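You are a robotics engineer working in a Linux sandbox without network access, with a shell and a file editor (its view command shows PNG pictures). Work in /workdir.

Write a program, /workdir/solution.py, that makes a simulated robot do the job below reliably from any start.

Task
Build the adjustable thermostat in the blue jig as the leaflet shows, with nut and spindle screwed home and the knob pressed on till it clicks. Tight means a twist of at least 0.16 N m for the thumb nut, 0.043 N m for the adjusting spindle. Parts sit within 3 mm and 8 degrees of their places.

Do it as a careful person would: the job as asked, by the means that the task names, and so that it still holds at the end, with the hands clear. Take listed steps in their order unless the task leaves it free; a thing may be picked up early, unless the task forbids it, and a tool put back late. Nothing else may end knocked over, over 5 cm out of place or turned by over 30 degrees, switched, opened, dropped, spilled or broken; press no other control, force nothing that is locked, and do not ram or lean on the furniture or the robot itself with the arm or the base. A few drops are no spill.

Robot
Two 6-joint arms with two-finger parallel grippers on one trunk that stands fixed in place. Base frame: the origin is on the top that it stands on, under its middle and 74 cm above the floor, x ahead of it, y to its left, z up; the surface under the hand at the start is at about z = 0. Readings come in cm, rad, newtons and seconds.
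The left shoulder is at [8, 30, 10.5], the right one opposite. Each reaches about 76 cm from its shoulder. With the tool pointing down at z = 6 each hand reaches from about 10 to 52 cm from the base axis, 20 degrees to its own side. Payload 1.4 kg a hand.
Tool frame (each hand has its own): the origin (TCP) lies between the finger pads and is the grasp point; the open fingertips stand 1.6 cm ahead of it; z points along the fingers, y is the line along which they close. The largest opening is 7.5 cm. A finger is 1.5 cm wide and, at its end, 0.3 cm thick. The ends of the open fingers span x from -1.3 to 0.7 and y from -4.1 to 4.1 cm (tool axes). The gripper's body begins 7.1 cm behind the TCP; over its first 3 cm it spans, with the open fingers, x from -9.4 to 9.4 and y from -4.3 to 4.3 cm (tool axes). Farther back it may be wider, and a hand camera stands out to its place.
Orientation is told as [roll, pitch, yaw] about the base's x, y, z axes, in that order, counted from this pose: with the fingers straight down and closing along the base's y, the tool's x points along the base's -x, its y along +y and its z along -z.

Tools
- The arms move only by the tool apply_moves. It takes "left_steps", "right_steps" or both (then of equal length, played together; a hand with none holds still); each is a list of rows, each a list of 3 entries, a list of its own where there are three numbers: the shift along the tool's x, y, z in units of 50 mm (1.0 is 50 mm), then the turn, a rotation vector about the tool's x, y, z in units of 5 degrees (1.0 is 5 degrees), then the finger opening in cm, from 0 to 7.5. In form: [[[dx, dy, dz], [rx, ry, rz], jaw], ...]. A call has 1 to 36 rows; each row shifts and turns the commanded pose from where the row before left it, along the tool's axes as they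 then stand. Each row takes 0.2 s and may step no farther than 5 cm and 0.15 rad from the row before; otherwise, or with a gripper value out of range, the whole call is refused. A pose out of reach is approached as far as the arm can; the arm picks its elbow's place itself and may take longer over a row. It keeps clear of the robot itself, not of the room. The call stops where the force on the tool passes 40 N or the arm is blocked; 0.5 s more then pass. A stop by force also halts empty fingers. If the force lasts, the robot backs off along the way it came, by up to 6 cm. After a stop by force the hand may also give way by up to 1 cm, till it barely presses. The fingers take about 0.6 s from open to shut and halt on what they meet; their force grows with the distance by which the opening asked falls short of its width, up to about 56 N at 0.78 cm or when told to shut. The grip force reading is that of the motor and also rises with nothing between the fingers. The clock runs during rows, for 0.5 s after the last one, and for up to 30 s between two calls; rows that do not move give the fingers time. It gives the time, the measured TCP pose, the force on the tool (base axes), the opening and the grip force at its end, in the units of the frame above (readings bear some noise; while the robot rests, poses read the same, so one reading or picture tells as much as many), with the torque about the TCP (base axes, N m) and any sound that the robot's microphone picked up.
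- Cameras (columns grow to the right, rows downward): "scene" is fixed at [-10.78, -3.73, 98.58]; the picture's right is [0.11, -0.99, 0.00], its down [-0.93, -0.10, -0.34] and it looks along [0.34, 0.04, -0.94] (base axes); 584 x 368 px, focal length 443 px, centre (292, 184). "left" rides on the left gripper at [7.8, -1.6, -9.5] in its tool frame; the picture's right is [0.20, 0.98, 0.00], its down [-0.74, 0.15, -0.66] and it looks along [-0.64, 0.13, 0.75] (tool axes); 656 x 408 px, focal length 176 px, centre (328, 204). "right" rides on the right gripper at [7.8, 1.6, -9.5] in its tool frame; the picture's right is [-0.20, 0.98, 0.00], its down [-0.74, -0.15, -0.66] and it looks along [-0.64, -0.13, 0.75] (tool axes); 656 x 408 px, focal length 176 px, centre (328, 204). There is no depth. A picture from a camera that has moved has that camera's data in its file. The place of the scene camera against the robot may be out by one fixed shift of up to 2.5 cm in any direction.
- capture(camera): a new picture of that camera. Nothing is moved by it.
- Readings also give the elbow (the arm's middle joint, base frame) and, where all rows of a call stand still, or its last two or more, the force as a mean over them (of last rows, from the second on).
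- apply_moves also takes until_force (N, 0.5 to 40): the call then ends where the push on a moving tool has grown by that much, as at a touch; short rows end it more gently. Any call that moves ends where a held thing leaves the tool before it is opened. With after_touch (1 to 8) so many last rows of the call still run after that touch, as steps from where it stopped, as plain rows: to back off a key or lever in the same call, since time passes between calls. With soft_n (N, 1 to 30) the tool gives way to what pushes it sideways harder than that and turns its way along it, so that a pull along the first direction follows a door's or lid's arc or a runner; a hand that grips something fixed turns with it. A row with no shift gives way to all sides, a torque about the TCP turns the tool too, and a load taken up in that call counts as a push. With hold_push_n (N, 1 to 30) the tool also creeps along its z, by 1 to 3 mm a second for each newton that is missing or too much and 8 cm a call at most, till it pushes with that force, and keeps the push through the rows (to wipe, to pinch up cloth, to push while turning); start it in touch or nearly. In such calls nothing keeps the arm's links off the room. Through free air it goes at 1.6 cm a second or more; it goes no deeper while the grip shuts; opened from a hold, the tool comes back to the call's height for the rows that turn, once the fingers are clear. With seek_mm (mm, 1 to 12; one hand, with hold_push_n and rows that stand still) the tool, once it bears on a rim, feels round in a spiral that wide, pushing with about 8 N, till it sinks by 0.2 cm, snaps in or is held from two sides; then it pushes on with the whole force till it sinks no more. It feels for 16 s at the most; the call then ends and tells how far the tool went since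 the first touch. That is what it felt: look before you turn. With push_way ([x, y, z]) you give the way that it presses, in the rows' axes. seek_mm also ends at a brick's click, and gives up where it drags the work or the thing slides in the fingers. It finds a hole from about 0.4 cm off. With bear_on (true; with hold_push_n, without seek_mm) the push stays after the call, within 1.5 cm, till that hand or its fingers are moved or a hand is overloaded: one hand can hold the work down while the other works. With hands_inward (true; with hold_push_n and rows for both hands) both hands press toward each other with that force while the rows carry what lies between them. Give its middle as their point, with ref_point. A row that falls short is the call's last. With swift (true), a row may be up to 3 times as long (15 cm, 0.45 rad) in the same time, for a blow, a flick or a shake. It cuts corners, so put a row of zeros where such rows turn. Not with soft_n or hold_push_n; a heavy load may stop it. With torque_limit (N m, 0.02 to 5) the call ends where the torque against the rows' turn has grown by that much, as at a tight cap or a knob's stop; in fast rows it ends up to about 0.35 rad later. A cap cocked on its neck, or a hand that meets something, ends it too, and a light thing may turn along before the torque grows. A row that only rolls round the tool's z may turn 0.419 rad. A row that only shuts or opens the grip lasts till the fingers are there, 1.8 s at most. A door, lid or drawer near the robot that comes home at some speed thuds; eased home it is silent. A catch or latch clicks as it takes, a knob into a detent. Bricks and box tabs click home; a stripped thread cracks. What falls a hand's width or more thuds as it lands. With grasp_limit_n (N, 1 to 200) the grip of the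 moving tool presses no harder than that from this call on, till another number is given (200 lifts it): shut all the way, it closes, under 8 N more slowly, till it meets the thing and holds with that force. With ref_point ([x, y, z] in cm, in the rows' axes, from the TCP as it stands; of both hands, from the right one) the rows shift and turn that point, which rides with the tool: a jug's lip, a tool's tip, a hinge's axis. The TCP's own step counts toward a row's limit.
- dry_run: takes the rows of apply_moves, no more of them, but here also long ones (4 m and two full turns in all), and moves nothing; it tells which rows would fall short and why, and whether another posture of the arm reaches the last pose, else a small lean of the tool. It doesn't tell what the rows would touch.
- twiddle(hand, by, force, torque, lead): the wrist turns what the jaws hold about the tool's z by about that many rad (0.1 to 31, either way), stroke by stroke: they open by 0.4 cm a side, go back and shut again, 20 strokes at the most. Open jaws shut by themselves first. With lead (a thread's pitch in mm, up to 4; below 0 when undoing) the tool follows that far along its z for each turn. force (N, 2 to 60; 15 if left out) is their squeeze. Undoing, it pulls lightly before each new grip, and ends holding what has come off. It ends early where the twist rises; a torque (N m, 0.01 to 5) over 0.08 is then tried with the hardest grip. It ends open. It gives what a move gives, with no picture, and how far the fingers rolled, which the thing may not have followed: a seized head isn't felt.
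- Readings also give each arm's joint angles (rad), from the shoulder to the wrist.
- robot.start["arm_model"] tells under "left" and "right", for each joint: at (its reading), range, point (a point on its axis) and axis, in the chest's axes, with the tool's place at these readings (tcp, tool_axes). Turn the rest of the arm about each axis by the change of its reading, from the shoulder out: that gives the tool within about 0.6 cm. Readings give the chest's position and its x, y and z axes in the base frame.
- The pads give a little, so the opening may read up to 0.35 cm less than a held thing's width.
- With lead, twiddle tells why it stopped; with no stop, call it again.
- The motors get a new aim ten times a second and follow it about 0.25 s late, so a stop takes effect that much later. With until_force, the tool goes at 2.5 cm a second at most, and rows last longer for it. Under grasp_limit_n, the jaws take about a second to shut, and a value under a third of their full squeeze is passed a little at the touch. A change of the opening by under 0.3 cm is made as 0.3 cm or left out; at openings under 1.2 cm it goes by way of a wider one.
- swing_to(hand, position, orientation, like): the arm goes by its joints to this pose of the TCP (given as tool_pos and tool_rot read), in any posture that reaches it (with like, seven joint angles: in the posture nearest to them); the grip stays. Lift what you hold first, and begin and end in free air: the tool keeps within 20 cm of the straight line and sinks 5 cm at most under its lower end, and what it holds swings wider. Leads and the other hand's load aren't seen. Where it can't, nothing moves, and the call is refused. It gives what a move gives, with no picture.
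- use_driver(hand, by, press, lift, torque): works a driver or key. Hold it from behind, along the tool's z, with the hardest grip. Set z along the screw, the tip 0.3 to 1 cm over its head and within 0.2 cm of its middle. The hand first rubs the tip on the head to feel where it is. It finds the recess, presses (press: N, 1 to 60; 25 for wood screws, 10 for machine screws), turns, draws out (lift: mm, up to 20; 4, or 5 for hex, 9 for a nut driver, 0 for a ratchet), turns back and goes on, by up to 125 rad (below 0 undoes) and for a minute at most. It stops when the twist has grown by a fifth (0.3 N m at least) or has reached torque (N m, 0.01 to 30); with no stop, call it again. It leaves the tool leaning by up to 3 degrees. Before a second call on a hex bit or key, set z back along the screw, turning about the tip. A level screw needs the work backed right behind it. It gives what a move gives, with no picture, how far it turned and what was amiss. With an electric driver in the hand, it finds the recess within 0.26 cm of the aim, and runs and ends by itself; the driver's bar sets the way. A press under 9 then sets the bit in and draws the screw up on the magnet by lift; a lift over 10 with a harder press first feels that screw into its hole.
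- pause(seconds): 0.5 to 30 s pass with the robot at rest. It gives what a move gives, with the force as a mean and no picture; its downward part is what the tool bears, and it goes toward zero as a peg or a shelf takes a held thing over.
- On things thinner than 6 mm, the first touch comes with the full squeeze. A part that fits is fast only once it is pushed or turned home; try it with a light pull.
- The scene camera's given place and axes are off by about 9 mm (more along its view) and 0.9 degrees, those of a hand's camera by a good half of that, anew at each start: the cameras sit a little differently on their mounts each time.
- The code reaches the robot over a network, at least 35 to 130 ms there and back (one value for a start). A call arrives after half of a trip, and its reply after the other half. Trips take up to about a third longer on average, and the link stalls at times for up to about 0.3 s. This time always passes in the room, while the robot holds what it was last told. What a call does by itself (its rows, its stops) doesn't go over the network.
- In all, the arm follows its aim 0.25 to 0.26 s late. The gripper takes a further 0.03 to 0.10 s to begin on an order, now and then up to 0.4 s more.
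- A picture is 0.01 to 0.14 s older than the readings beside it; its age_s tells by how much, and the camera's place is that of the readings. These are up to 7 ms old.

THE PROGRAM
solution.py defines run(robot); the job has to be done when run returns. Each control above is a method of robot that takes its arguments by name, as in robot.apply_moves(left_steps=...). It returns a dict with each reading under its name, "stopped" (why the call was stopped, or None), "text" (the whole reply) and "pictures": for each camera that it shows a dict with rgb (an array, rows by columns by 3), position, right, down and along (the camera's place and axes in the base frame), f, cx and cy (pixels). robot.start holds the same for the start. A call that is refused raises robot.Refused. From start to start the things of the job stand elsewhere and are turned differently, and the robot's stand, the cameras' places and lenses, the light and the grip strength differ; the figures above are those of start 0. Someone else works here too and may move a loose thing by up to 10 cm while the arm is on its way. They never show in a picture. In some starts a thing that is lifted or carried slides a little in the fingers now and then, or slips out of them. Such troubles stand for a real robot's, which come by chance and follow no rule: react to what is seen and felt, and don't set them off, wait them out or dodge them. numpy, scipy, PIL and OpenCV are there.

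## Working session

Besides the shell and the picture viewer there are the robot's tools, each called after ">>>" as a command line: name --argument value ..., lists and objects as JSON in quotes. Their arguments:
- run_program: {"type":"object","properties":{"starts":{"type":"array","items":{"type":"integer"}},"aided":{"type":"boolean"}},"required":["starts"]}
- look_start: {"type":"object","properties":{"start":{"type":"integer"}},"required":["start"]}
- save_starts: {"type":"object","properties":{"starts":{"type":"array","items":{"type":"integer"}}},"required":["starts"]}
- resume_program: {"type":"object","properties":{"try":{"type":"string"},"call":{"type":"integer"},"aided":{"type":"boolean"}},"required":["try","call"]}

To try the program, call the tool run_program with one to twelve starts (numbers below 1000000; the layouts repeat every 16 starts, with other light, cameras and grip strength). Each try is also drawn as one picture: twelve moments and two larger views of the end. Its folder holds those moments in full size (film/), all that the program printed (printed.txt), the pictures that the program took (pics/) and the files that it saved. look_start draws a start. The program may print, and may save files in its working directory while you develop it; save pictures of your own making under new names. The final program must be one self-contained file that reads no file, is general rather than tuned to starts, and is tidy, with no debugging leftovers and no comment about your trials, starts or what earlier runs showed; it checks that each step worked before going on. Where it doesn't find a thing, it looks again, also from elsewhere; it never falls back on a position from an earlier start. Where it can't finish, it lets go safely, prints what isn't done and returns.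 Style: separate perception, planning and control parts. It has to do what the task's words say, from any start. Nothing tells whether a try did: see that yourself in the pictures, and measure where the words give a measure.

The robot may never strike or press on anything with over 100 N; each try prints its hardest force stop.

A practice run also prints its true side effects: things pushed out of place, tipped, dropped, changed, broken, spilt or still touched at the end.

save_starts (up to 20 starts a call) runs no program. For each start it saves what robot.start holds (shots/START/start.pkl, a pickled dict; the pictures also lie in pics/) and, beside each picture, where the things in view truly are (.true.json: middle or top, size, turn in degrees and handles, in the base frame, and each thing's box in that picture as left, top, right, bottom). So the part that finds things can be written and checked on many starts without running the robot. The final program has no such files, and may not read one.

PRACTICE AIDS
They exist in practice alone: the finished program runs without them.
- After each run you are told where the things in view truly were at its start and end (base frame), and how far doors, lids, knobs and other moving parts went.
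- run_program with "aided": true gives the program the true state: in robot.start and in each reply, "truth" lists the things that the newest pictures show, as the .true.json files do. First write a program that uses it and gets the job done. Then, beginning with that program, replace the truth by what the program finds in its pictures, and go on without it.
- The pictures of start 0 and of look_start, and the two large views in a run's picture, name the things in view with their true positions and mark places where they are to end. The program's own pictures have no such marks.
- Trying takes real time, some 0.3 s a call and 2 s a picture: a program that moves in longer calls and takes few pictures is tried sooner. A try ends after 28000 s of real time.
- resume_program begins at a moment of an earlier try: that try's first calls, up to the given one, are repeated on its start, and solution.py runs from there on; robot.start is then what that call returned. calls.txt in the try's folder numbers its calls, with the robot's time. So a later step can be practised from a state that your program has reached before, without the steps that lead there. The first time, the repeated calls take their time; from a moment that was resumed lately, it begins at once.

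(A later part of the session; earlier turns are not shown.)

```bash
cd /workdir && cat src/a_geometry.py src/b_models.py
```

```text
"""Builds the adjustable thermostat in the blue jig.

Lengths are in cm, angles in rad, forces in N.  The file has four parts:
geometry (poses and solid models), perception (finding and measuring things in
pictures), control (moving the soft arms exactly) and planning (what to do).
"""
import collections
import contextlib
import copy
import functools
import itertools

import cv2
import numpy as np
from scipy.optimize import linprog
from scipy.spatial import cKDTree
from scipy.spatial.transform import Rotation
from scipy.special import ndtr

# =============================================================================
# Geometry: poses
# =============================================================================

UP = np.array([0.0, 0.0, 1.0])
TOOL_DOWN = np.diag([-1.0, 1.0, -1.0])


def unit(v):
    v = np.asarray(v, float)
    return v / np.maximum(np.linalg.norm(v, axis=-1, keepdims=True), 1e-12)


def turn(vector):
    """Rotation matrix of a rotation vector."""
    return cv2.Rodrigues(np.asarray(vector, float))[0]


def turn_of(matrix):
    """Rotation vector of a rotation matrix."""
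    return Rotation.from_matrix(matrix).as_rotvec()


def pose(place=(0, 0, 0), rotation=None):
    """4x4 pose from a place and a rotation matrix, rotation vector or yaw."""
    result = np.eye(4)
    result[:3, 3] = place
    if rotation is not None:
        rotation = np.asarray(rotation, float)
        if rotation.ndim == 0:
            rotation = rotation * UP
        result[:3, :3] = rotation if rotation.ndim == 2 else turn(rotation)
    return result


def inverse(t):
    return pose(-t[:3, :3].T @ t[:3, 3], t[:3, :3].T)


def carry(t, points):
    return np.asarray(points, float) @ t[:3, :3].T + t[:3, 3]


def carry_all(poses, points):
    return points @ np.swapaxes(poses[..., :3, :3], -1, -2) + poses[..., None, :3, 3]


def twist_between(a, b):
    """Shift and turn, in the axes of a, that lead from pose a to pose b."""
    step = inverse(a) @ b
    return np.r_[step[:3, 3], turn_of(step[:3, :3])]


def twist_rates(t):
    """The twist of a frame that rides at this pose on another, for each unit of the other's twist."""
    rates = np.eye(6)
    rates[:3, 3:] = np.cross(np.eye(3), t[:3, 3]).T
    return np.kron(np.eye(2), t[:3, :3].T) @ rates


def yaw_of(t):
    return np.arctan2(t[1, 0], t[0, 0])


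def tilt_of(t):
    return np.arccos(np.clip(t[2, 2], -1, 1))


def wrap(angle, period=2 * np.pi):
    return (angle + period / 2) % period - period / 2


# =============================================================================
# Geometry: solid models
# =============================================================================

class Prism:
    """A convex piece along z, with holes that reach down from its top."""
    SIDES = 16

    def __init__(self, low, high, paint=None, holes=(), corners=None, centre=None, radii=None):
        self.low, self.high, self.paint, self.holes = low, high, paint, holes
        self.corners = None if corners is None else np.array(corners, float)
        self.centre = None if centre is None else np.array(centre, float)
        self.radii = radii

    def slope(self):
        return (self.radii[0] - self.radii[1]) / (self.high - self.low)

    def planes(self, as_hole=False):
        """Rows (normal, offset) with normal . p <= offset inside."""
        rows = [[0, 0, 1, self.high], [0, 0, -1, -self.low]]
        if self.corners is not None:
            for a, b in zip(self.corners, np.roll(self.corners, -1, 0)):
                normal = unit([b[1] - a[1], a[0] - b[0]])
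                rows.append([*normal, 0, normal @ a])
            return np.array(rows)
        shrink = 1.0 if as_hole else np.cos(np.pi / self.SIDES)
        for angle in np.arange(self.SIDES) * 2 * np.pi / self.SIDES:
            normal = np.array([np.cos(angle), np.sin(angle)])
            slope = self.slope() * shrink
            rows.append([*normal, slope, normal @ self.centre + self.radii[0] * shrink + slope * self.low])
        return np.array(rows)

    def edges(self, step, as_hole=False):
        """Rows (point, tangent, normal of one face, normal of the other)."""
        rows = []
        side = -1.0 if as_hole else 1.0

        def shares(length):
            count = max(2, int(length / step + 0.637))
            return (np.arange(count) + 0.5) / count

        def add(points, tangent, first, second):
            rows.append(np.hstack(np.broadcast_arrays(points, tangent, first, second)))

        for level, (z, cap) in enumerate(((self.low, -UP), (self.high, UP))):
            if self.corners is None:
                angle = 2 * np.pi * shares(2 * np.pi * self.radii[level])
                out = np.c_[np.cos(angle), np.sin(angle), 0 * angle]
                add(np.r_[self.centre, z] + self.radii[level] * out, np.cross(UP, out), cap,
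                    side * unit(out + self.slope() * UP))
                continue
            for a, b in zip(self.corners, np.roll(self.corners, -1, 0)):
                along = np.r_[b - a, 0]
                add(np.r_[a, z] + shares(np.linalg.norm(along))[:, None] * along, unit(along), cap,
                    side * np.cross(unit(along), UP))
        if self.corners is not None:
            normals = side * self.planes()[2:, :3]
            height = self.high - self.low
            for i, corner in enumerate(self.corners):
                add(np.r_[corner, self.low] + shares(height)[:, None] * height * UP, UP, normals[i], normals[i - 1])
        return np.vstack(rows)

    def outline(self, eye, step):
        """Points, tangents and normals on the two lines where a round side turns away from the eye."""
        count = max(1, int((self.high - self.low) / step + 0.637))
        share = (np.arange(count) + 0.5) / count
        z = self.low + share * (self.high - self.low)
        radius = self.radii[0] + share * (self.radii[1] - self.radii[0])
        towards = eye[:2] - self.centre
        cosine = (radius[0] - self.slope() * (eye[2] - z[0])) / max(np.linalg.norm(towards), 1e-6)
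        if abs(cosine) >= 1:
            return np.zeros((0, 9))
        rows = []
        for angle in np.arctan2(towards[1], towards[0]) + np.array([1, -1]) * np.arccos(cosine):
            out = np.array([np.cos(angle), np.sin(angle), 0])
            points = np.r_[self.centre, 0] + radius[:, None] * out + z[:, None] * UP
            rows.append(np.hstack(np.broadcast_arrays(points, unit(UP - self.slope() * out),
                                                      unit(out + self.slope() * UP))))
        return np.vstack(rows)


class Hull:
    """A convex piece given by its corners and its faces (lists of corner numbers)."""
    holes, radii = (), None

    def __init__(self, corners, faces, paint=None):
        self.corners, self.faces, self.paint = np.array(corners, float), faces, paint

    def planes(self):
        rows = []
        for face in self.faces:
            points = self.corners[list(face)]
            normal = np.linalg.svd(points - points.mean(0))[2][2]
            normal *= np.sign(normal @ (points.mean(0) - self.corners.mean(0)))
            rows.append([*normal, (points @ normal).min()])
        return np.array(rows)

    def edges(self, step):
        rows, normals = [], self.planes()[:, :3]
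        for i, j in itertools.combinations(range(len(self.faces)), 2):
            shared = sorted(set(self.faces[i]) & set(self.faces[j]))
            if len(shared) == 2:
                a, b = self.corners[shared]
                count = max(2, int(np.linalg.norm(b - a) / step + 0.637))
                points = a + ((np.arange(count) + 0.5) / count)[:, None] * (b - a)
                rows.append(np.hstack(np.broadcast_arrays(points, unit(b - a), normals[i], normals[j])))
        return np.vstack(rows)


def block(x0, x1, y0, y1, low, high, paint=None, holes=()):
    return Prism(low, high, paint, holes, corners=[(x0, y0), (x1, y0), (x1, y1), (x0, y1)])


def square(x, y, half, low, high, paint=None, holes=()):
    return block(x - half, x + half, y - half, y + half, low, high, paint, holes)


def disc(x, y, radius, low, high, paint=None, holes=(), top=None):
    return Prism(low, high, paint, holes, centre=(x, y), radii=(radius, radius if top is None else top))


def taper(x0, x1, half0, half1, low, high, paint=None):
    return Prism(low, high, paint, corners=[(x0, -half0), (x1, -half1), (x1, half1), (x0, half0)])


def ray_span(planes, eye, rays):
    """Where rays from the eye enter and leave a convex piece, in ray lengths."""
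    speed = rays @ planes[:, :3].T
    speed[np.abs(speed) < 1e-9] = 1e-9
    at = (planes[:, 3] - planes[:, :3] @ eye) / speed
    return np.where(speed < 0, at, -np.inf).max(1), np.where(speed > 0, at, np.inf).min(1)


class Shape:
    """A rigid thing made of convex pieces: gives its edges and what rays hit."""

    def __init__(self, pieces, step=0.08):
        self.pieces, self.step = pieces, step
        self.planes = [piece.planes() for piece in pieces]
        self.hole_planes = [[hole.planes(True) for hole in piece.holes] for piece in pieces]
        for holes in itertools.chain(*self.hole_planes):
            holes[:2, 3] += 1e-3
        rows, self.balls = [], []
        for piece in pieces:
            own = piece.edges(step)
            middle = (own[:, :3].min(0) + own[:, :3].max(0)) / 2
            self.balls.append((middle, np.linalg.norm(own[:, :3] - middle, axis=1).max() + step))
            rows.append(np.vstack([own] + [hole.edges(step, True) for hole in piece.holes]))
        self.edges = np.vstack(rows)
        self.edges = self.edges[self._real_edges(self.edges)]
        self.box = np.array([self.edges[:, :3].min(0), self.edges[:, :3].max(0)])
        self.middle = self.box.mean(0)
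        self.radius = np.linalg.norm(self.edges[:, :3] - self.middle, axis=1).max()

    def contains(self, points, margin=0.0):
        def within(planes, slack):
            return (points @ planes[:, :3].T <= planes[:, 3] + slack).all(1)
        result = np.zeros(len(points), bool)
        for planes, holes in zip(self.planes, self.hole_planes):
            inside = within(planes, margin)
            for hole in holes:
                inside &= ~within(hole, -margin)
            result |= inside
        return result

    def _real_edges(self, rows):
        """Drops the edges along which two pieces join flush."""
        point, first, second = rows[:, :3], rows[:, 6:9], rows[:, 9:12]
        beside_first = self.contains(point + 0.04 * first - 0.04 * second)
        beside_second = self.contains(point - 0.04 * first + 0.04 * second)
        beyond = self.contains(point + 0.04 * first + 0.04 * second)
        return ~(beside_first ^ beside_second) | (beyond & ~(beside_first & beside_second))

    def cast(self, eye, rays):
        """Distance along each unit ray to the first hit (inf: none), and the piece hit."""
        nearest, which = np.full(len(rays), np.inf), np.full(len(rays), -1)
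        for number, (middle, radius) in enumerate(self.balls):
            towards = middle - eye
            near = np.flatnonzero((rays @ towards) ** 2 > towards @ towards - radius ** 2)
            if not len(near):
                continue
            enter, leave = ray_span(self.planes[number], eye, rays[near])
            for hole in self.hole_planes[number]:
                hole_in, hole_out = ray_span(hole, eye, rays[near])
                enter = np.where((hole_in <= enter) & (enter < hole_out), hole_out, enter)
            hit = (enter < leave) & (enter > 0) & (enter < nearest[near])
            nearest[near[hit]], which[near[hit]] = enter[hit], number
        return nearest, which

    def contour(self, eye):
        """Edge samples that face the eye: rows (point, tangent, outward normal), and whether
        each lies on the outline (True) or on a crease between two visible faces."""
        towards = eye - self.edges[:, :3]
        first = (towards * self.edges[:, 6:9]).sum(1) > 0
        second = (towards * self.edges[:, 9:12]).sum(1) > 0
        shown = first | second
        hidden_face = np.where(first[:, None], self.edges[:, 9:12], self.edges[:, 6:9])
        sides = [piece.outline(eye, self.step) for piece in self.pieces if piece.radii is not None]
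        rows = np.vstack([np.c_[self.edges[:, :6], hidden_face][shown]] + sides)
        return rows, np.r_[(first ^ second)[shown], np.ones(len(rows) - shown.sum(), bool)]

    def distance(self, points, within):
        """A lower bound of each point's distance from the solid; holes count as filled."""
        result = np.full(len(points), float(within))
        for planes, (middle, radius) in zip(self.planes, self.balls):
            near = np.flatnonzero(((points - middle) ** 2).sum(1) < (radius + within) ** 2)
            if len(near):
                lengths = np.linalg.norm(planes[:, :3], axis=1)
                result[near] = np.minimum(result[near], ((points[near] @ planes[:, :3].T - planes[:, 3]) / lengths).max(1))
        return result
from a_geometry import *
# =============================================================================
# Geometry: the kit and the hand
# =============================================================================
# The fixtures' x runs to the robot's right, their y away from it.  A part's z
# is its axis in the finished thermostat, and its x points from stud to post.

PLATE = 0.12          # thickness of the three blades
SPACER = 0.62         # height of a ceramic spacer
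JIG_FLOOR = 1.9       # height of the pocket's floor
STUD_X, STUD_TOP, PAD_TOP, POST_TOP = -2.1, 4.2, 0.5, 2.76
CUP_X, CUP_TOP, BUSH_X, BUSH_TOP = 4.1, 0.7, 2.8, 0.7
BOARD_TOP, PEG_SEAT, RAIL_TOP, RACK_FLOOR = 1.6, 2.4, 1.4, 0.48
BOARD_PEGS = ((-4.4, -6.0), (0.0, -6.0), (4.4, -6.0), (-4.4, -1.2), (4.4, -1.2))
SPINDLE_HOLE = (4.4, 3.6)
TIP, TIP_NEAR, TIP_FAR = 1.6, 0.74, -0.37      # the finger's end, in the tool frame


def screws(x, y, z):
    return [disc(side * x, y, 0.345, z, z + 0.04, "screw") for side in (1, -1)]


def peg(x, y, seat, spigot):
    return [disc(x, y, seat, BOARD_TOP, PEG_SEAT, "green"), disc(x, y, spigot, PEG_SEAT, 2.66, "green")]


def blade(paint, hole, arm, tail=None):
    pieces = [square(0, 0, 0.9, 0, PLATE, paint, [square(0, 0, hole, 0, PLATE)]), taper(0.9, *arm, 0, PLATE, paint)]
    return pieces + ([taper(-3.0, -0.9, tail, tail, 0, PLATE, paint)] if tail else [])


def annulus(paint, radius, bore, height):
    return [disc(0, 0, radius, 0, height, paint, [disc(0, 0, bore, 0, height)])]


def finger(side):
    """One finger; y counts from its pad.  Sections are (z, near x, far x, inner y, outer y)."""
    sections = ((TIP, TIP_NEAR, TIP_FAR, 0.0, 0.28), (-1.1, 0.75, -2.78, 0.067, 0.75),
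                (-5.47, 0.75, -6.0, 0.356, 2.57), (-6.1, 0.75, -7.7, 0.42, 2.58))
    rings = [[(near, side * inner, z), (far, side * inner, z), (far, side * outer, z), (near, side * outer, z)]
             for z, near, far, inner, outer in sections]
    faces = [(0, 1, 2, 3), (4, 5, 6, 7), (0, 1, 5, 4), (1, 2, 6, 5), (2, 3, 7, 6), (3, 0, 4, 7)]
    return Shape([Hull(a + b, faces, "hand") for a, b in zip(rings, rings[1:])], 0.15)


SHAPES = {name: Shape(pieces, step) for name, step, pieces in (
    ("jig", 0.12, [block(-6.3, 6.3, -2.6, 2.6, 0, 2.19, "blue", [block(-3.765, 3.765, -1.16, 1.16, JIG_FLOOR, 2.19)]),
                   disc(-4.3, -1.9, 0.49, 2.19, 2.21, "white"), *screws(5.41, 0, 2.19)]),
    ("board", 0.15, [block(-6.6, 6.6, -8.2, 8.2, 0, BOARD_TOP, "green",
                           [square(-4.4, 3.6, 0.475, 0.6, BOARD_TOP), disc(*SPINDLE_HOLE, 0.345, 0.6, BOARD_TOP),
                            disc(0, -1.1, 0.26, 0.9, BOARD_TOP)]),
                     *(piece for place in BOARD_PEGS[:3] for piece in peg(*place, 0.845, 0.565)),
                     *peg(*BOARD_PEGS[3], 0.5, 0.23), *peg(*BOARD_PEGS[4], 0.7, 0.25), *screws(5.6, 7.22, BOARD_TOP)]),
    ("rack", 0.15, [block(-4.4, 4.4, -8.8, 8.8, 0, RACK_FLOOR, "green"), *screws(3.6, 0, RACK_FLOOR),
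                    *(block(x - 0.2, x + 0.2, -8.6, 8.6, RACK_FLOOR, RAIL_TOP - 0.02, "green") for x in (-1.5, 1.5))]),
    ("bracket", 0.08, [block(-3.7, 3.7, -1.1, 1.1, 0, 0.29, "steel"), block(-3.2, 0.58, -1.0, 1.0, 0.29, PAD_TOP, "steel"),
                       square(STUD_X, 0, 0.245, PAD_TOP, 2.9, "steel"), disc(STUD_X, 0, 0.25, 2.9, 4.02, "steel"),
                       disc(STUD_X, 0, 0.25, 4.02, STUD_TOP - 0.03, "steel", top=0.15),
                       block(2.96, 3.65, -0.6, 0.6, 0.29, POST_TOP, "steel"), disc(3.3, 0, 0.2, POST_TOP, 3.29, "steel"),
                       disc(3.3, 0, 0.2, 3.29, 3.44, "steel", top=0.11)]),
    ("bimetal", 0.08, blade("zinc", 0.3, (4.6, 0.65, 0.55))
     + [disc(CUP_X, 0, 0.4, PLATE, CUP_TOP, "zinc", [disc(CUP_X, 0, 0.28, 0.2, CUP_TOP)])]),
    ("copper", 0.08, blade("copper", 0.473, (3.5, 0.455, 0.352), 0.325) + [disc(3.1, 0, 0.2, PLATE, 0.39, "steel")]),
    ("brass", 0.08, blade("brass", 0.473, (4.4, 0.455, 0.26), 0.405) + [disc(3.1, 0, 0.2, -0.27, 0, "steel")]),
    ("bridge", 0.08, [block(-1.0, 6.0, -0.9, 0.9, 0, 0.19, "steel",
                            [square(0, 0, 0.3, 0, 0.19), disc(5.4, 0, 0.25, 0, 0.19), disc(BUSH_X, 0, 0.33, 0, 0.19)]),
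                      disc(BUSH_X, 0, 0.65, 0.19, BUSH_TOP, "brass", [disc(BUSH_X, 0, 0.41, 0.19, BUSH_TOP)])]),
    ("spacer", 0.08, annulus("white", 1.105, 0.665, SPACER)),
    ("washer", 0.06, annulus("steel", 0.705, 0.32, 0.17)),
    ("ring", 0.08, annulus("red", 1.21, 0.39, 0.42)),
    ("nut", 0.08, [disc(0, 0, 0.6, 0, 0.3, "brass", [disc(0, 0, 0.3, 0, 0.3)]),
                   disc(0, 0, 1.19, 0.3, 1.19, "brass", [disc(0, 0, 0.3, 0.3, 1.19)])]),
    ("pin", 0.05, [disc(0, 0, 0.198, 0, 1.27, "white")]),
    ("tube", 0.06, [square(0, 0, 0.425, 0, 2.08, "white", [square(0, 0, 0.286, 0, 2.08)])]),
    ("knob", 0.08, [disc(0, 0, 1.28, 0, 1.4, "black"), disc(0, 0, 1.28, 1.4, 1.7, "table", top=1.06)]),      # its top shines
    ("spindle", 0.08, [disc(0, 0, 0.28, 0, 1.0, "steel"), disc(0, 0, 0.5, 1.0, 2.0, "steel"),
                       disc(0, 0, 0.9, 2.0, 3.0, "steel"), disc(0, 0, 0.3, 3.0, 4.5, "steel"),
                       disc(0, 0, 0.3, 4.5, 4.68, "steel", top=0.15)]),
    ("palm", 2.0, [block(-9.6, 1.0, -6.3, 6.3, -7.6, -6.1, "hand"), block(-9.4, 0.4, -4.7, 4.7, -10.2, -7.6, "hand"),
                   disc(-4.5, 0, 3.3, -20.0, -10.2, "hand")]),
    ("stalk", 1.5, [block(6.9, 9.9, -3.0, 3.0, -12.0, -8.8, "hand"), block(-1.0, 6.9, -2.0, 2.0, -16.0, -10.5, "hand")]),
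    ("leaflet", 3.0, [Hull([(x, y, z) for x in (-21.5, 21.5) for y, z in ((0, 0), (13.0, 27.0), (20.0, 0))],
                           [(0, 1, 2), (3, 4, 5), (0, 1, 4, 3), (1, 2, 5, 4), (2, 0, 3, 5)], "white")]),
    ("link", 3.0, [disc(0, 0, 4.2, -3.0, 30.0, "hand")]),
    ("foot", 3.0, [block(-5.0, 6.0, -5.5, 5.5, 0, 14.0, "hand")]),
    ("trunk", 3.0, [disc(0, 0, 5.0, 0, 4.5, "hand"), disc(0, 0, 4.0, 4.5, 60.0, "hand")]),
)}
FINGERS = (finger(1), finger(-1))
ROUND = ("spacer", "washer", "ring", "nut", "pin", "knob", "spindle")
PLATES = ("bimetal", "copper", "brass", "bridge")
REVERSIBLE = ("spacer", "washer", "ring", "pin", "tube")
ATTITUDES = {"upright": (0, 0, 0), "lying": (0, np.pi / 2, 0), "flipped": (np.pi, 0, 0),
             "left": (-np.pi / 2, 0, 0), "right": (np.pi / 2, 0, 0)}
# How else a part may lie after a fall.
TUMBLES = {"bracket": ["left", "right"], "nut": ["flipped", "lying"], "knob": ["flipped", "lying"], "pin": ["lying"],
           "tube": ["lying"], **{name: ["flipped"] for name in PLATES}}
```

```bash
cd /workdir && cat src/c_fit.py
```

```text
from b_models import *
# =============================================================================
# Perception: what is known, and how well
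# =============================================================================

def spread(shift, angle):
    """Covariance of a pose that is off by about so much along and about its axes."""
    return np.diag(np.r_[np.broadcast_to(shift, 3), np.broadcast_to(angle, 3)] ** 2)


class Frame:
    """A pose relative to a parent frame, and the solid that rides on it."""

    def __init__(self, local, parent=None, shape=None, name=""):
        self.local, self.parent, self.shape, self.name = np.array(local, float), parent, shape, name
        self.slots = None

    @property
    def world(self):
        return self.local if self.parent is None else self.parent.world @ self.local

    @property
    def place(self):
        return self.world[:3, 3]

    @property
    def middle(self):
        return carry(self.world, self.shape.middle)

    def chain(self):
        return [self] + (self.parent.chain() if self.parent else [])

    def put(self, world, parent=None):
        self.parent, self.local = parent, world if parent is None else inverse(parent.world) @ world

    def nudge(self, twist):
        self.local = self.local @ pose(twist[:3], twist[3:])


class Numbers:
    """Unknown numbers that are estimated along with the frames."""

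    def __init__(self, values):
        self.local, self.parent, self.slots = np.array(values, float), None, None

    def nudge(self, step):
        self.local = self.local + step


class Belief:
    """The joint Gaussian error of all frames and numbers (a Kalman filter)."""

    def __init__(self):
        self.members, self.covariance = [], np.zeros((0, 0))

    def reset(self, member, covariance, axes=None):
        """Forgets how the member was known; from now on it is as uncertain as given."""
        if member.slots is None:
            member.slots = len(self.covariance) + np.arange(len(covariance))
            self.covariance = np.pad(self.covariance, (0, len(covariance)))
            self.members.append(member)
        self.covariance[member.slots] = self.covariance[:, member.slots] = 0
        self.widen(member, covariance, axes)
        return member

    def widen(self, member, covariance, axes=None):
        """Adds uncertainty, given in the member's own axes or in others."""
        if axes is not None:
            into = np.kron(np.eye(2), member.world[:3, :3].T @ axes)
            covariance = into @ covariance @ into.T
        self.covariance[np.ix_(member.slots, member.slots)] += covariance

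    def mix(self, member, own_share, other, other_share):
        """The member's error becomes a linear blend of itself and another member's."""
        for matrix in (self.covariance, self.covariance.T):
            matrix[member.slots] = own_share * matrix[member.slots] + other_share @ matrix[other.slots]

    def of(self, member):
        return self.covariance[np.ix_(member.slots, member.slots)]

    def snapshot(self):
        return self.covariance.copy(), [(member.local, member.parent) for member in self.members]

    def restore(self, snapshot):
        self.covariance = np.pad(snapshot[0], (0, len(self.covariance) - len(snapshot[0])))
        for member, (local, parent) in zip(self.members, snapshot[1]):
            member.local, member.parent = local, parent


# =============================================================================
# Perception: pictures
# =============================================================================

HUES = ((0.17, 0.29, 0.54), (0.20, 0.48, 0.32), (0.51, 0.39, 0.10), (0.60, 0.27, 0.13), (0.66, 0.18, 0.16),
        (0.34, 0.335, 0.325))
TINTS = ("blue", "green", "brass", "copper", "red", "light", "dark", "black", "pale")
TINT_OF = {**{name: number for number, name in enumerate(TINTS)}, "white": 5, "steel": 5, "zinc": 5}
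LIGHT, DARK, BLACK, PALE = 5, 6, 7, 8


def tint_maps(rgb, even_out=False):
    """How much each pixel looks like each of the tints (0 to 255), with the table as the measure of grey.

    `even_out` discounts wide patches of glare and shade, for all tints but the pale one."""
    rgb = np.float32(rgb)
    few = rgb[::4, ::4].reshape(-1, 3)
    plain = few[(np.ptp(few, axis=1) < 0.3 * few.max(1)) & (few.max(1) > 40) & (few.max(1) < 175)]
    table = np.median(plain, axis=0) if len(plain) > 50 else np.full(3, 85.0)
    balanced = cv2.GaussianBlur(rgb, (0, 0), 0.6) * np.float32(table.mean() / table)
    total = balanced.sum(2, keepdims=True)
    hue = (balanced + 3) / (total + 9)
    hues = np.float32(HUES)
    likeness = (2 * hue @ hues.T - (hues ** 2).sum(1)) / 0.006
    likeness = np.exp(likeness - likeness.max(2, keepdims=True))
    likeness /= likeness.sum(2, keepdims=True)
    brightness, grey = total / np.float32(table.sum()), likeness[..., 5:]
    pale = np.clip((brightness - 1.4) / 0.5, 0, 1)
    if even_out:
        levels = np.where((grey > 0.5) & (brightness > 0.45), np.minimum(brightness, 1.7), 1.0)[2::4, 2::4]
        levels = cv2.medianBlur(np.uint8(100 * levels), 25)
        brightness = brightness / cv2.resize(np.float32(levels) / 100, rgb.shape[1::-1])[..., None]
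    light, black = np.clip((brightness - 1.25) / 0.5, 0, 1), np.clip((0.55 - brightness) / 0.25, 0, 1)
    maps = np.concatenate([likeness[..., :5], grey * light, grey * (1 - light - black), grey * black, pale], -1)
    return np.uint8(np.rint(255 * maps))


def camera_pose(picture):
    """Where the robot takes the picture's camera to be."""
    axes = np.transpose([picture["right"], picture["down"], picture["along"]])
    return pose(picture["position"], Rotation.from_matrix(axes).as_matrix())


class View:
    """A picture and the frame of its camera (x right, y down, z along the view)."""
    solids = ()      # the robot as it stood then, if it has moved on

    def __init__(self, picture, camera):
        self.camera, self.focal = camera, picture["f"]
        self.centre = np.array([picture["cx"], picture["cy"]]) - 0.5
        self.rgb = picture["rgb"]
        self.size = np.array(self.rgb.shape[1::-1])

    def tints(self):
        return tint_maps(self.rgb)

    def ridges(self):
        """How much each pixel looks like an edge (0 to 1), for normals in eight directions."""
        smooth = cv2.GaussianBlur(np.float32(self.rgb), (0, 0), 0.7)
        x, y = (cv2.Sobel(smooth, -1, *order, scale=0.25) for order in ((1, 0), (0, 1)))
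        slopes = np.stack([np.linalg.norm(x * np.cos(a) + y * np.sin(a), axis=2) for a in np.arange(8) * np.pi / 8], -1)
        steepest = cv2.dilate(slopes.max(2), np.ones((3, 3), np.uint8))[..., None]
        return np.minimum(slopes / 12, 1) * (slopes / (steepest + 1e-3)) ** 2

    def freeze(self, robot_solids):
        """Makes the view stay valid after the robot has moved on."""
        self.camera = Frame(self.camera.world)
        self.solids = [Frame(inverse(self.camera.world) @ solid.world, self.camera, solid.shape) for solid in robot_solids]
        return self

    def project(self, points):
        local = carry(inverse(self.camera.world), points)
        return self.centre + self.focal * local[..., :2] / np.maximum(local[..., 2:], 1e-3), local[..., 2]

    def rays(self, pixels):
        flat = (np.asarray(pixels, float) - self.centre) / self.focal
        return unit(np.concatenate([flat, np.ones_like(flat[..., :1])], -1)) @ self.camera.world[:3, :3].T

    def onto_level(self, pixels, z):
        rays, eye = self.rays(pixels), self.camera.place
        return eye + rays * ((z - eye[2]) / np.minimum(rays[..., 2], -1e-3))[..., None]

    def holds(self, pixels, border=3):
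        return ((pixels > border) & (pixels < self.size - 1 - border)).all(-1)

    def colours(self, pixels):
        """Interpolated colours along rows of pixels."""
        if not pixels.size:
            return np.zeros(pixels.shape[:2] + (3,), np.float32)
        return cv2.remap(np.float32(self.rgb), np.float32(pixels), None, cv2.INTER_LINEAR, borderMode=cv2.BORDER_REPLICATE)


def first_hits(bodies, eye, rays):
    """Distance to the first body along each unit ray, the body's number and the piece's."""
    nearest, body_hit, piece_hit = np.full(len(rays), np.inf), np.full(len(rays), -1), np.full(len(rays), -1)
    for number, body in enumerate(bodies):
        towards = body.middle - eye
        beyond = towards @ towards - (body.shape.radius + 0.1) ** 2
        near = np.flatnonzero(rays @ towards > (np.sqrt(beyond) if beyond > 0 else -np.inf))
        if len(near):
            back = inverse(body.world)
            distance, piece = body.shape.cast(carry(back, eye), rays[near] @ back[:3, :3].T)
            closer = distance < nearest[near]
            hit = near[closer]
            nearest[hit], body_hit[hit], piece_hit[hit] = distance[closer], number, piece[closer]
    return nearest, body_hit, piece_hit


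def paints_along(bodies, eye, rays):
    _, body, piece = first_hits(bodies, eye, rays)
    paints = [bodies[b].shape.pieces[p].paint if b >= 0 else "table" for b, p in zip(body, piece)]
    return np.array(paints, dtype="U8")


# =============================================================================
# Perception: fitting solid models to pictures
# =============================================================================

EDGE_TRUST = 0.15     # neighbouring edge samples share their errors, so each counts for less
FINE_REACH = 1.3      # pixels within which the last step of a fit looks for an edge
TINT_REACH = 3.5      # farther off than this, edges are told apart by their tints


class Contour:
    """The visible edge samples of some bodies in one view."""

    def __init__(self, view, bodies, others=(), spacing=1.5):
        self.view, self.bodies = view, bodies
        eye = view.camera.place
        parts = [body.shape.contour(carry(inverse(body.world), eye)) for body in bodies]
        self.rows, self.outline = (np.concatenate([part[k] for part in parts]) for k in (0, 1))
        self.body = np.repeat(np.arange(len(bodies)), [len(part[0]) for part in parts])
        self.update()
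        share = np.minimum(self.stretch * np.array([body.shape.step for body in bodies])[self.body] / spacing, 1)
        self._keep(view.holds(self.pixels) & (self.depth > 1.5) & (np.diff(np.floor(np.cumsum(share)), prepend=0) > 0))
        everything = [*bodies, *(body for body in others if body not in bodies), *view.solids]
        beside = view.rays(self.pixels + 0.3 * self.normals * self.outline[:, None])
        self._keep(first_hits(everything, eye, beside)[0] > np.linalg.norm(self.points - eye, axis=1) - 0.1)
        self._rate(everything)

    def _keep(self, chosen):
        self.rows, self.body, self.outline = self.rows[chosen], self.body[chosen], self.outline[chosen]
        self.update()

    def update(self):
        """Projects the samples with the present poses."""
        poses = np.array([body.world for body in self.bodies])[self.body]
        turned = np.einsum("nij,nkj->nki", poses[:, :3, :3], self.rows.reshape(-1, 3, 3))
        self.points = turned[:, 0] + poses[:, :3, 3]
        self.pixels, self.depth = self.view.project(self.points)
        along = (self.view.project(self.points + 0.01 * turned[:, 1])[0] - self.pixels) * 100
        self.stretch = np.linalg.norm(along, axis=1)
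        self.normals = unit(along[:, ::-1] * [1, -1])
        outward = self.view.project(self.points + 0.01 * turned[:, 2])[0] - self.pixels
        self.normals *= np.where((outward * self.normals).sum(1) < 0, -1, 1)[:, None]

    def _rate(self, everything):
        """Notes for each sample how near the next edge lies and which paints it parts."""
        view, eye = self.view, self.view.camera.place
        self.crowd = np.full(len(self.pixels), 9.0)
        if len(self.pixels):
            pairs = cKDTree(self.pixels).query_pairs(3.0, output_type="ndarray")
            for i, j in (pairs.T, pairs.T[::-1]):
                offset = self.pixels[j] - self.pixels[i]
                across = np.abs((offset * self.normals[i]).sum(1))
                near = (across > 0.5) & ((offset ** 2).sum(1) - across ** 2 < 1.2)
                np.minimum.at(self.crowd, i[near], across[near])
        inner, outer = (paints_along(everything, eye, view.rays(self.pixels + side * self.normals))
                        for side in (-0.7, 0.7))
        self.clear = inner != outer
        self.inner, self.outer = (np.array([TINT_OF.get(paint, DARK) for paint in side], int) for side in (inner, outer))
        self.on_finger = np.array([body.shape in FINGERS for body in self.bodies])[self.body]
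        self.usable = np.where(self.on_finger, self.clear, inner != "hand")

    def pixel_rates(self, frames):
        """Pixels that each sample moves along its normal for each unit of each frame's twist."""
        view = self.view
        flat = (self.pixels - view.centre) / view.focal
        pull = np.c_[self.normals, -(self.normals * flat).sum(1)] * (view.focal / self.depth)[:, None]
        pull = pull @ view.camera.world[:3, :3].T
        rates, chains = np.zeros((len(pull), 6 * len(frames))), [body.chain() for body in self.bodies]
        for k, frame in enumerate(frames):
            sign = (np.array([frame in chain for chain in chains], float) - (frame in view.camera.chain()))[self.body]
            moved, t = np.flatnonzero(sign), frame.world
            both = np.c_[pull[moved] @ t[:3, :3], np.cross(self.points[moved] - t[:3, 3], pull[moved]) @ t[:3, :3]]
            rates[moved, 6 * k:6 * k + 6] = sign[moved, None] * both
        return rates

    def _line(self, chosen, steps):
        return self.pixels[chosen, None] + steps[None, :, None] * self.normals[chosen, None]

    def _sharp_edges(self, chosen, reach):
        """Offset along the normal to the likeliest change of colour, and its contrast."""
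        steps = np.arange(-np.ceil(reach.max() * 2) - 3, np.ceil(reach.max() * 2) + 4) / 2
        line, sideways = self._line(chosen, steps), self.normals[chosen, None, ::-1] * [1, -1]
        profile = sum(self.view.colours(line + k * sideways) for k in (-0.7, 0, 0.7)) / 3
        slope = np.linalg.norm(profile[:, 4:] + profile[:, 3:-1] - profile[:, 1:-3] - profile[:, :-4], axis=2) / 2
        steps = steps[2:-2]
        peaks = (slope[:, 1:-1] >= slope[:, :-2]) & (slope[:, 1:-1] > slope[:, 2:])
        merit = peaks * np.sqrt(slope[:, 1:-1]) * np.exp(-0.5 * (steps[1:-1] / (0.7 * reach[:, None])) ** 2)
        best, each = merit.argmax(1) + 1, np.arange(len(slope))
        before, top, after = slope[each, best - 1], slope[each, best], slope[each, best + 1]
        between = np.clip(0.5 * (before - after) / np.minimum(before - 2 * top + after, -1e-6), -1, 1)
        return steps[best] + 0.5 * between, top * (merit.max(1) > 0)

    def _tint_edges(self, chosen, reach):
        """Offset along the normal to the likeliest change from the inner tint to the outer one."""
        steps = np.arange(-int(reach.max()) - 3, int(reach.max()) + 4)
        x, y = np.clip(np.rint(self._line(chosen, steps)).astype(int), 0, self.view.size - 1).transpose(2, 0, 1)
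        tints = self.view.tints

        def share_of(tint):
            tint = tint[chosen, None]
            shaded = (tint == DARK) & (self.inner[chosen, None] != BLACK)
            return tints[y, x, tint] / 255 + shaded * tints[y, x, BLACK] / 255
        falls, rises = (p[:, :-5] + p[:, 1:-4] - p[:, 4:-1] - p[:, 5:] for p in (share_of(self.inner), -share_of(self.outer)))
        change, steps = np.minimum(falls, rises + 0.5) / 2, steps[:-5] + 2.5
        best = (change * np.exp(-0.5 * (steps / (0.8 * reach[:, None])) ** 2)).argmax(1)
        top = np.maximum(change[np.arange(len(best)), best], 0)
        share = (np.abs(steps - steps[best, None]) < 3.5) * np.maximum(change - 0.5 * top[:, None], 0) + 1e-9
        return (share * steps).sum(1) / share.sum(1), 40 * top * (top > 0.3)

    def measure(self, reach):
        """Looks for each sample's edge within so many pixels."""
        self.reach = reach = np.broadcast_to(reach, len(self.pixels))
        self.offsets, self.contrast = np.zeros((2, len(self.pixels)))
        near = (reach <= TINT_REACH) | self.on_finger
        for chosen, finder in ((near, self._sharp_edges), (~near & (self.inner != self.outer), self._tint_edges)):
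            chosen = np.flatnonzero(chosen & self.usable)
            if len(chosen):
                self.offsets[chosen], self.contrast[chosen] = finder(chosen, reach[chosen])

    def weights(self, misses):
        variance = np.where(self.clear, 0.25, 0.6) ** 2 + 18 / np.maximum(self.contrast, 0.1) ** 2
        variance += np.where(self.crowd < 2.6, np.where(self.clear, 0.35, 1.5), 0) ** 2 + (0.2 * (self.reach - 1.2)) ** 2
        return EDGE_TRUST * (self.contrast > 0) / variance / (1 + (misses / (0.45 * self.reach)) ** 2) ** 2

    def _samples(self, bodies, faint):
        """Which samples belong to the bodies; `faint` takes in those between faces of the same paint."""
        return np.array([body in bodies for body in self.bodies])[self.body] & self.usable & (self.clear | faint)

    def support(self, body, poses):
        """How many of the body's samples would lie on edges, were it at each of these poses."""
        own = np.flatnonzero(self._samples([body], True))
        stride = len(own) // 120 + 1
        own, view = own[::stride], self.view
        x, y = np.clip(np.rint(view.project(carry_all(poses, self.rows[own, :3]))[0]).astype(int), 0, view.size - 1).T
        ways = np.rint(np.arctan2(self.normals[own, 1], self.normals[own, 0]) * 8 / np.pi).astype(int) % 8
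        return stride * view.ridges[y.T, x.T, ways].sum(1)

    def tally(self, bodies, faint=False):
        """How many of the bodies' samples lie on an edge, and how many there are."""
        own = self._samples(bodies, faint)
        return np.array([(own & (np.abs(self.offsets) < 0.8) & (self.contrast > 9)).sum(), own.sum()])


class Fit:
    """Moves the uncertain frames till the models' edges lie on those in the pictures.

    `sightings` are pairs (view, bodies); `others` only hide things.  With `only`, all
    other frames count as exact and the belief is left as it was."""

    def __init__(self, belief, sightings, others=(), only=None, widest=40.0):
        chains = [frame for view, bodies in sightings for body in (view.camera, *bodies) for frame in body.chain()]
        self.frames = frames = only or [frame for frame in dict.fromkeys(chains) if frame.slots is not None]
        slots = np.concatenate([frame.slots for frame in frames])
        prior, starts = belief.covariance[np.ix_(slots, slots)], [frame.local for frame in frames]
        moved, cap, drift, fine_rounds = np.zeros(len(slots)), None, np.inf, 0
        while fine_rounds < 2:
            if drift > 1.0:
                self.contours, drift = [Contour(view, bodies, others) for view, bodies in sightings], 0.0
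            rates = [contour.pixel_rates(frames) for contour in self.contours]
            reaches = [FINE_REACH + 2.5 * np.sqrt(np.maximum(((r @ prior) * r).sum(1), 0)) for r in rates]
            cap = min(widest, max(r.max(initial=0) for r in reaches)) if cap is None else 0.68 * cap
            cap = max(cap, FINE_REACH)
            fine_rounds += cap == FINE_REACH
            for contour, reach in zip(self.contours, reaches):
                contour.measure(np.minimum(reach, cap))
            step = np.zeros(len(slots))
            for _ in range(3):
                normal, right = np.zeros_like(prior), np.zeros(len(slots))
                for contour, r in zip(self.contours, rates):
                    weighted = r.T * contour.weights(contour.offsets - r @ step)
                    normal, right = normal + weighted @ r, right + weighted @ contour.offsets
                gain = np.linalg.inv(np.eye(len(slots)) + normal @ prior)
                pull = gain @ (right + normal @ moved)
                step = prior @ pull - moved
            moved += step
            for k, (frame, start) in enumerate(zip(frames, starts)):
                frame.local = start
                frame.nudge(moved[6 * k:6 * k + 6])
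            for contour in self.contours:
                contour.update()
            drift += max(np.abs(r @ step).max(initial=0) for r in rates)
        for contour in self.contours:
            contour.measure(1.5)
        self.moved = dict(zip(frames, moved.reshape(-1, 6)))
        if not only:
            links = belief.covariance[:, slots]
            for member in belief.members:
                if member not in frames:
                    member.nudge(links[member.slots] @ pull)
            shrunk = belief.covariance - links @ gain @ normal @ links.T
            belief.covariance = (shrunk + shrunk.T) / 2

    def seen(self, *bodies, faint=False):
        """How many edge samples of the bodies the pictures should show."""
        return sum(contour.tally(bodies, faint)[1] for contour in self.contours)

    def match(self, *bodies, faint=False):
        """The share of those that they do show."""
        return sum(contour.tally(bodies, faint)[0] for contour in self.contours) / max(self.seen(*bodies, faint=faint), 1)

    def evidence(self, body):
        """What speaks for the body's pose, less what speaks against it."""
        return (2.25 * self.match(body, faint=True) - 1.25) * self.seen(body, faint=True)

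    def rivals(self, body, pivot, doubt):
        """Distinct poses at which the body's edges find much support, within a doubt about a pivot."""
        random, held = np.random.default_rng(0), inverse(pivot) @ body.world

        def poses_of(twists):
            poses = np.tile(np.eye(4), (len(twists), 1, 1))
            poses[:, :3, 3], poses[:, :3, :3] = twists[:, :3], Rotation.from_rotvec(twists[:, 3:]).as_matrix()
            return pivot @ poses @ held
        twists = random.normal(size=(4000, 1, 6)) * doubt * random.choice([0.15, 0.5, 1.0], (4000, 1, 1))
        for keep, size in ((150, 1.0), (60, 0.6), (60, 0.0)):
            poses = poses_of(twists.reshape(-1, 6))
            support = sum(contour.support(body, poses) for contour in self.contours).reshape(twists.shape[:2])
            best = np.argsort(-support.max(1))[:keep]
            steps = random.normal(size=(keep, 12, 6)) * np.minimum(doubt, np.repeat([0.05, 0.02], 3)) * size
            twists = twists[best, support.argmax(1)[best], None] + steps * (np.arange(12) > 0)[:, None]
        poses, found = poses_of(twists[:, 0]), []
        points = carry_all(poses, body.shape.edges[::10, :3])
        for k in range(len(poses)):
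            if all(np.linalg.norm(points[k] - points[j], axis=1).max() > 0.12 for j in found):
                found.append(k)
        return poses[found[:4]]
```

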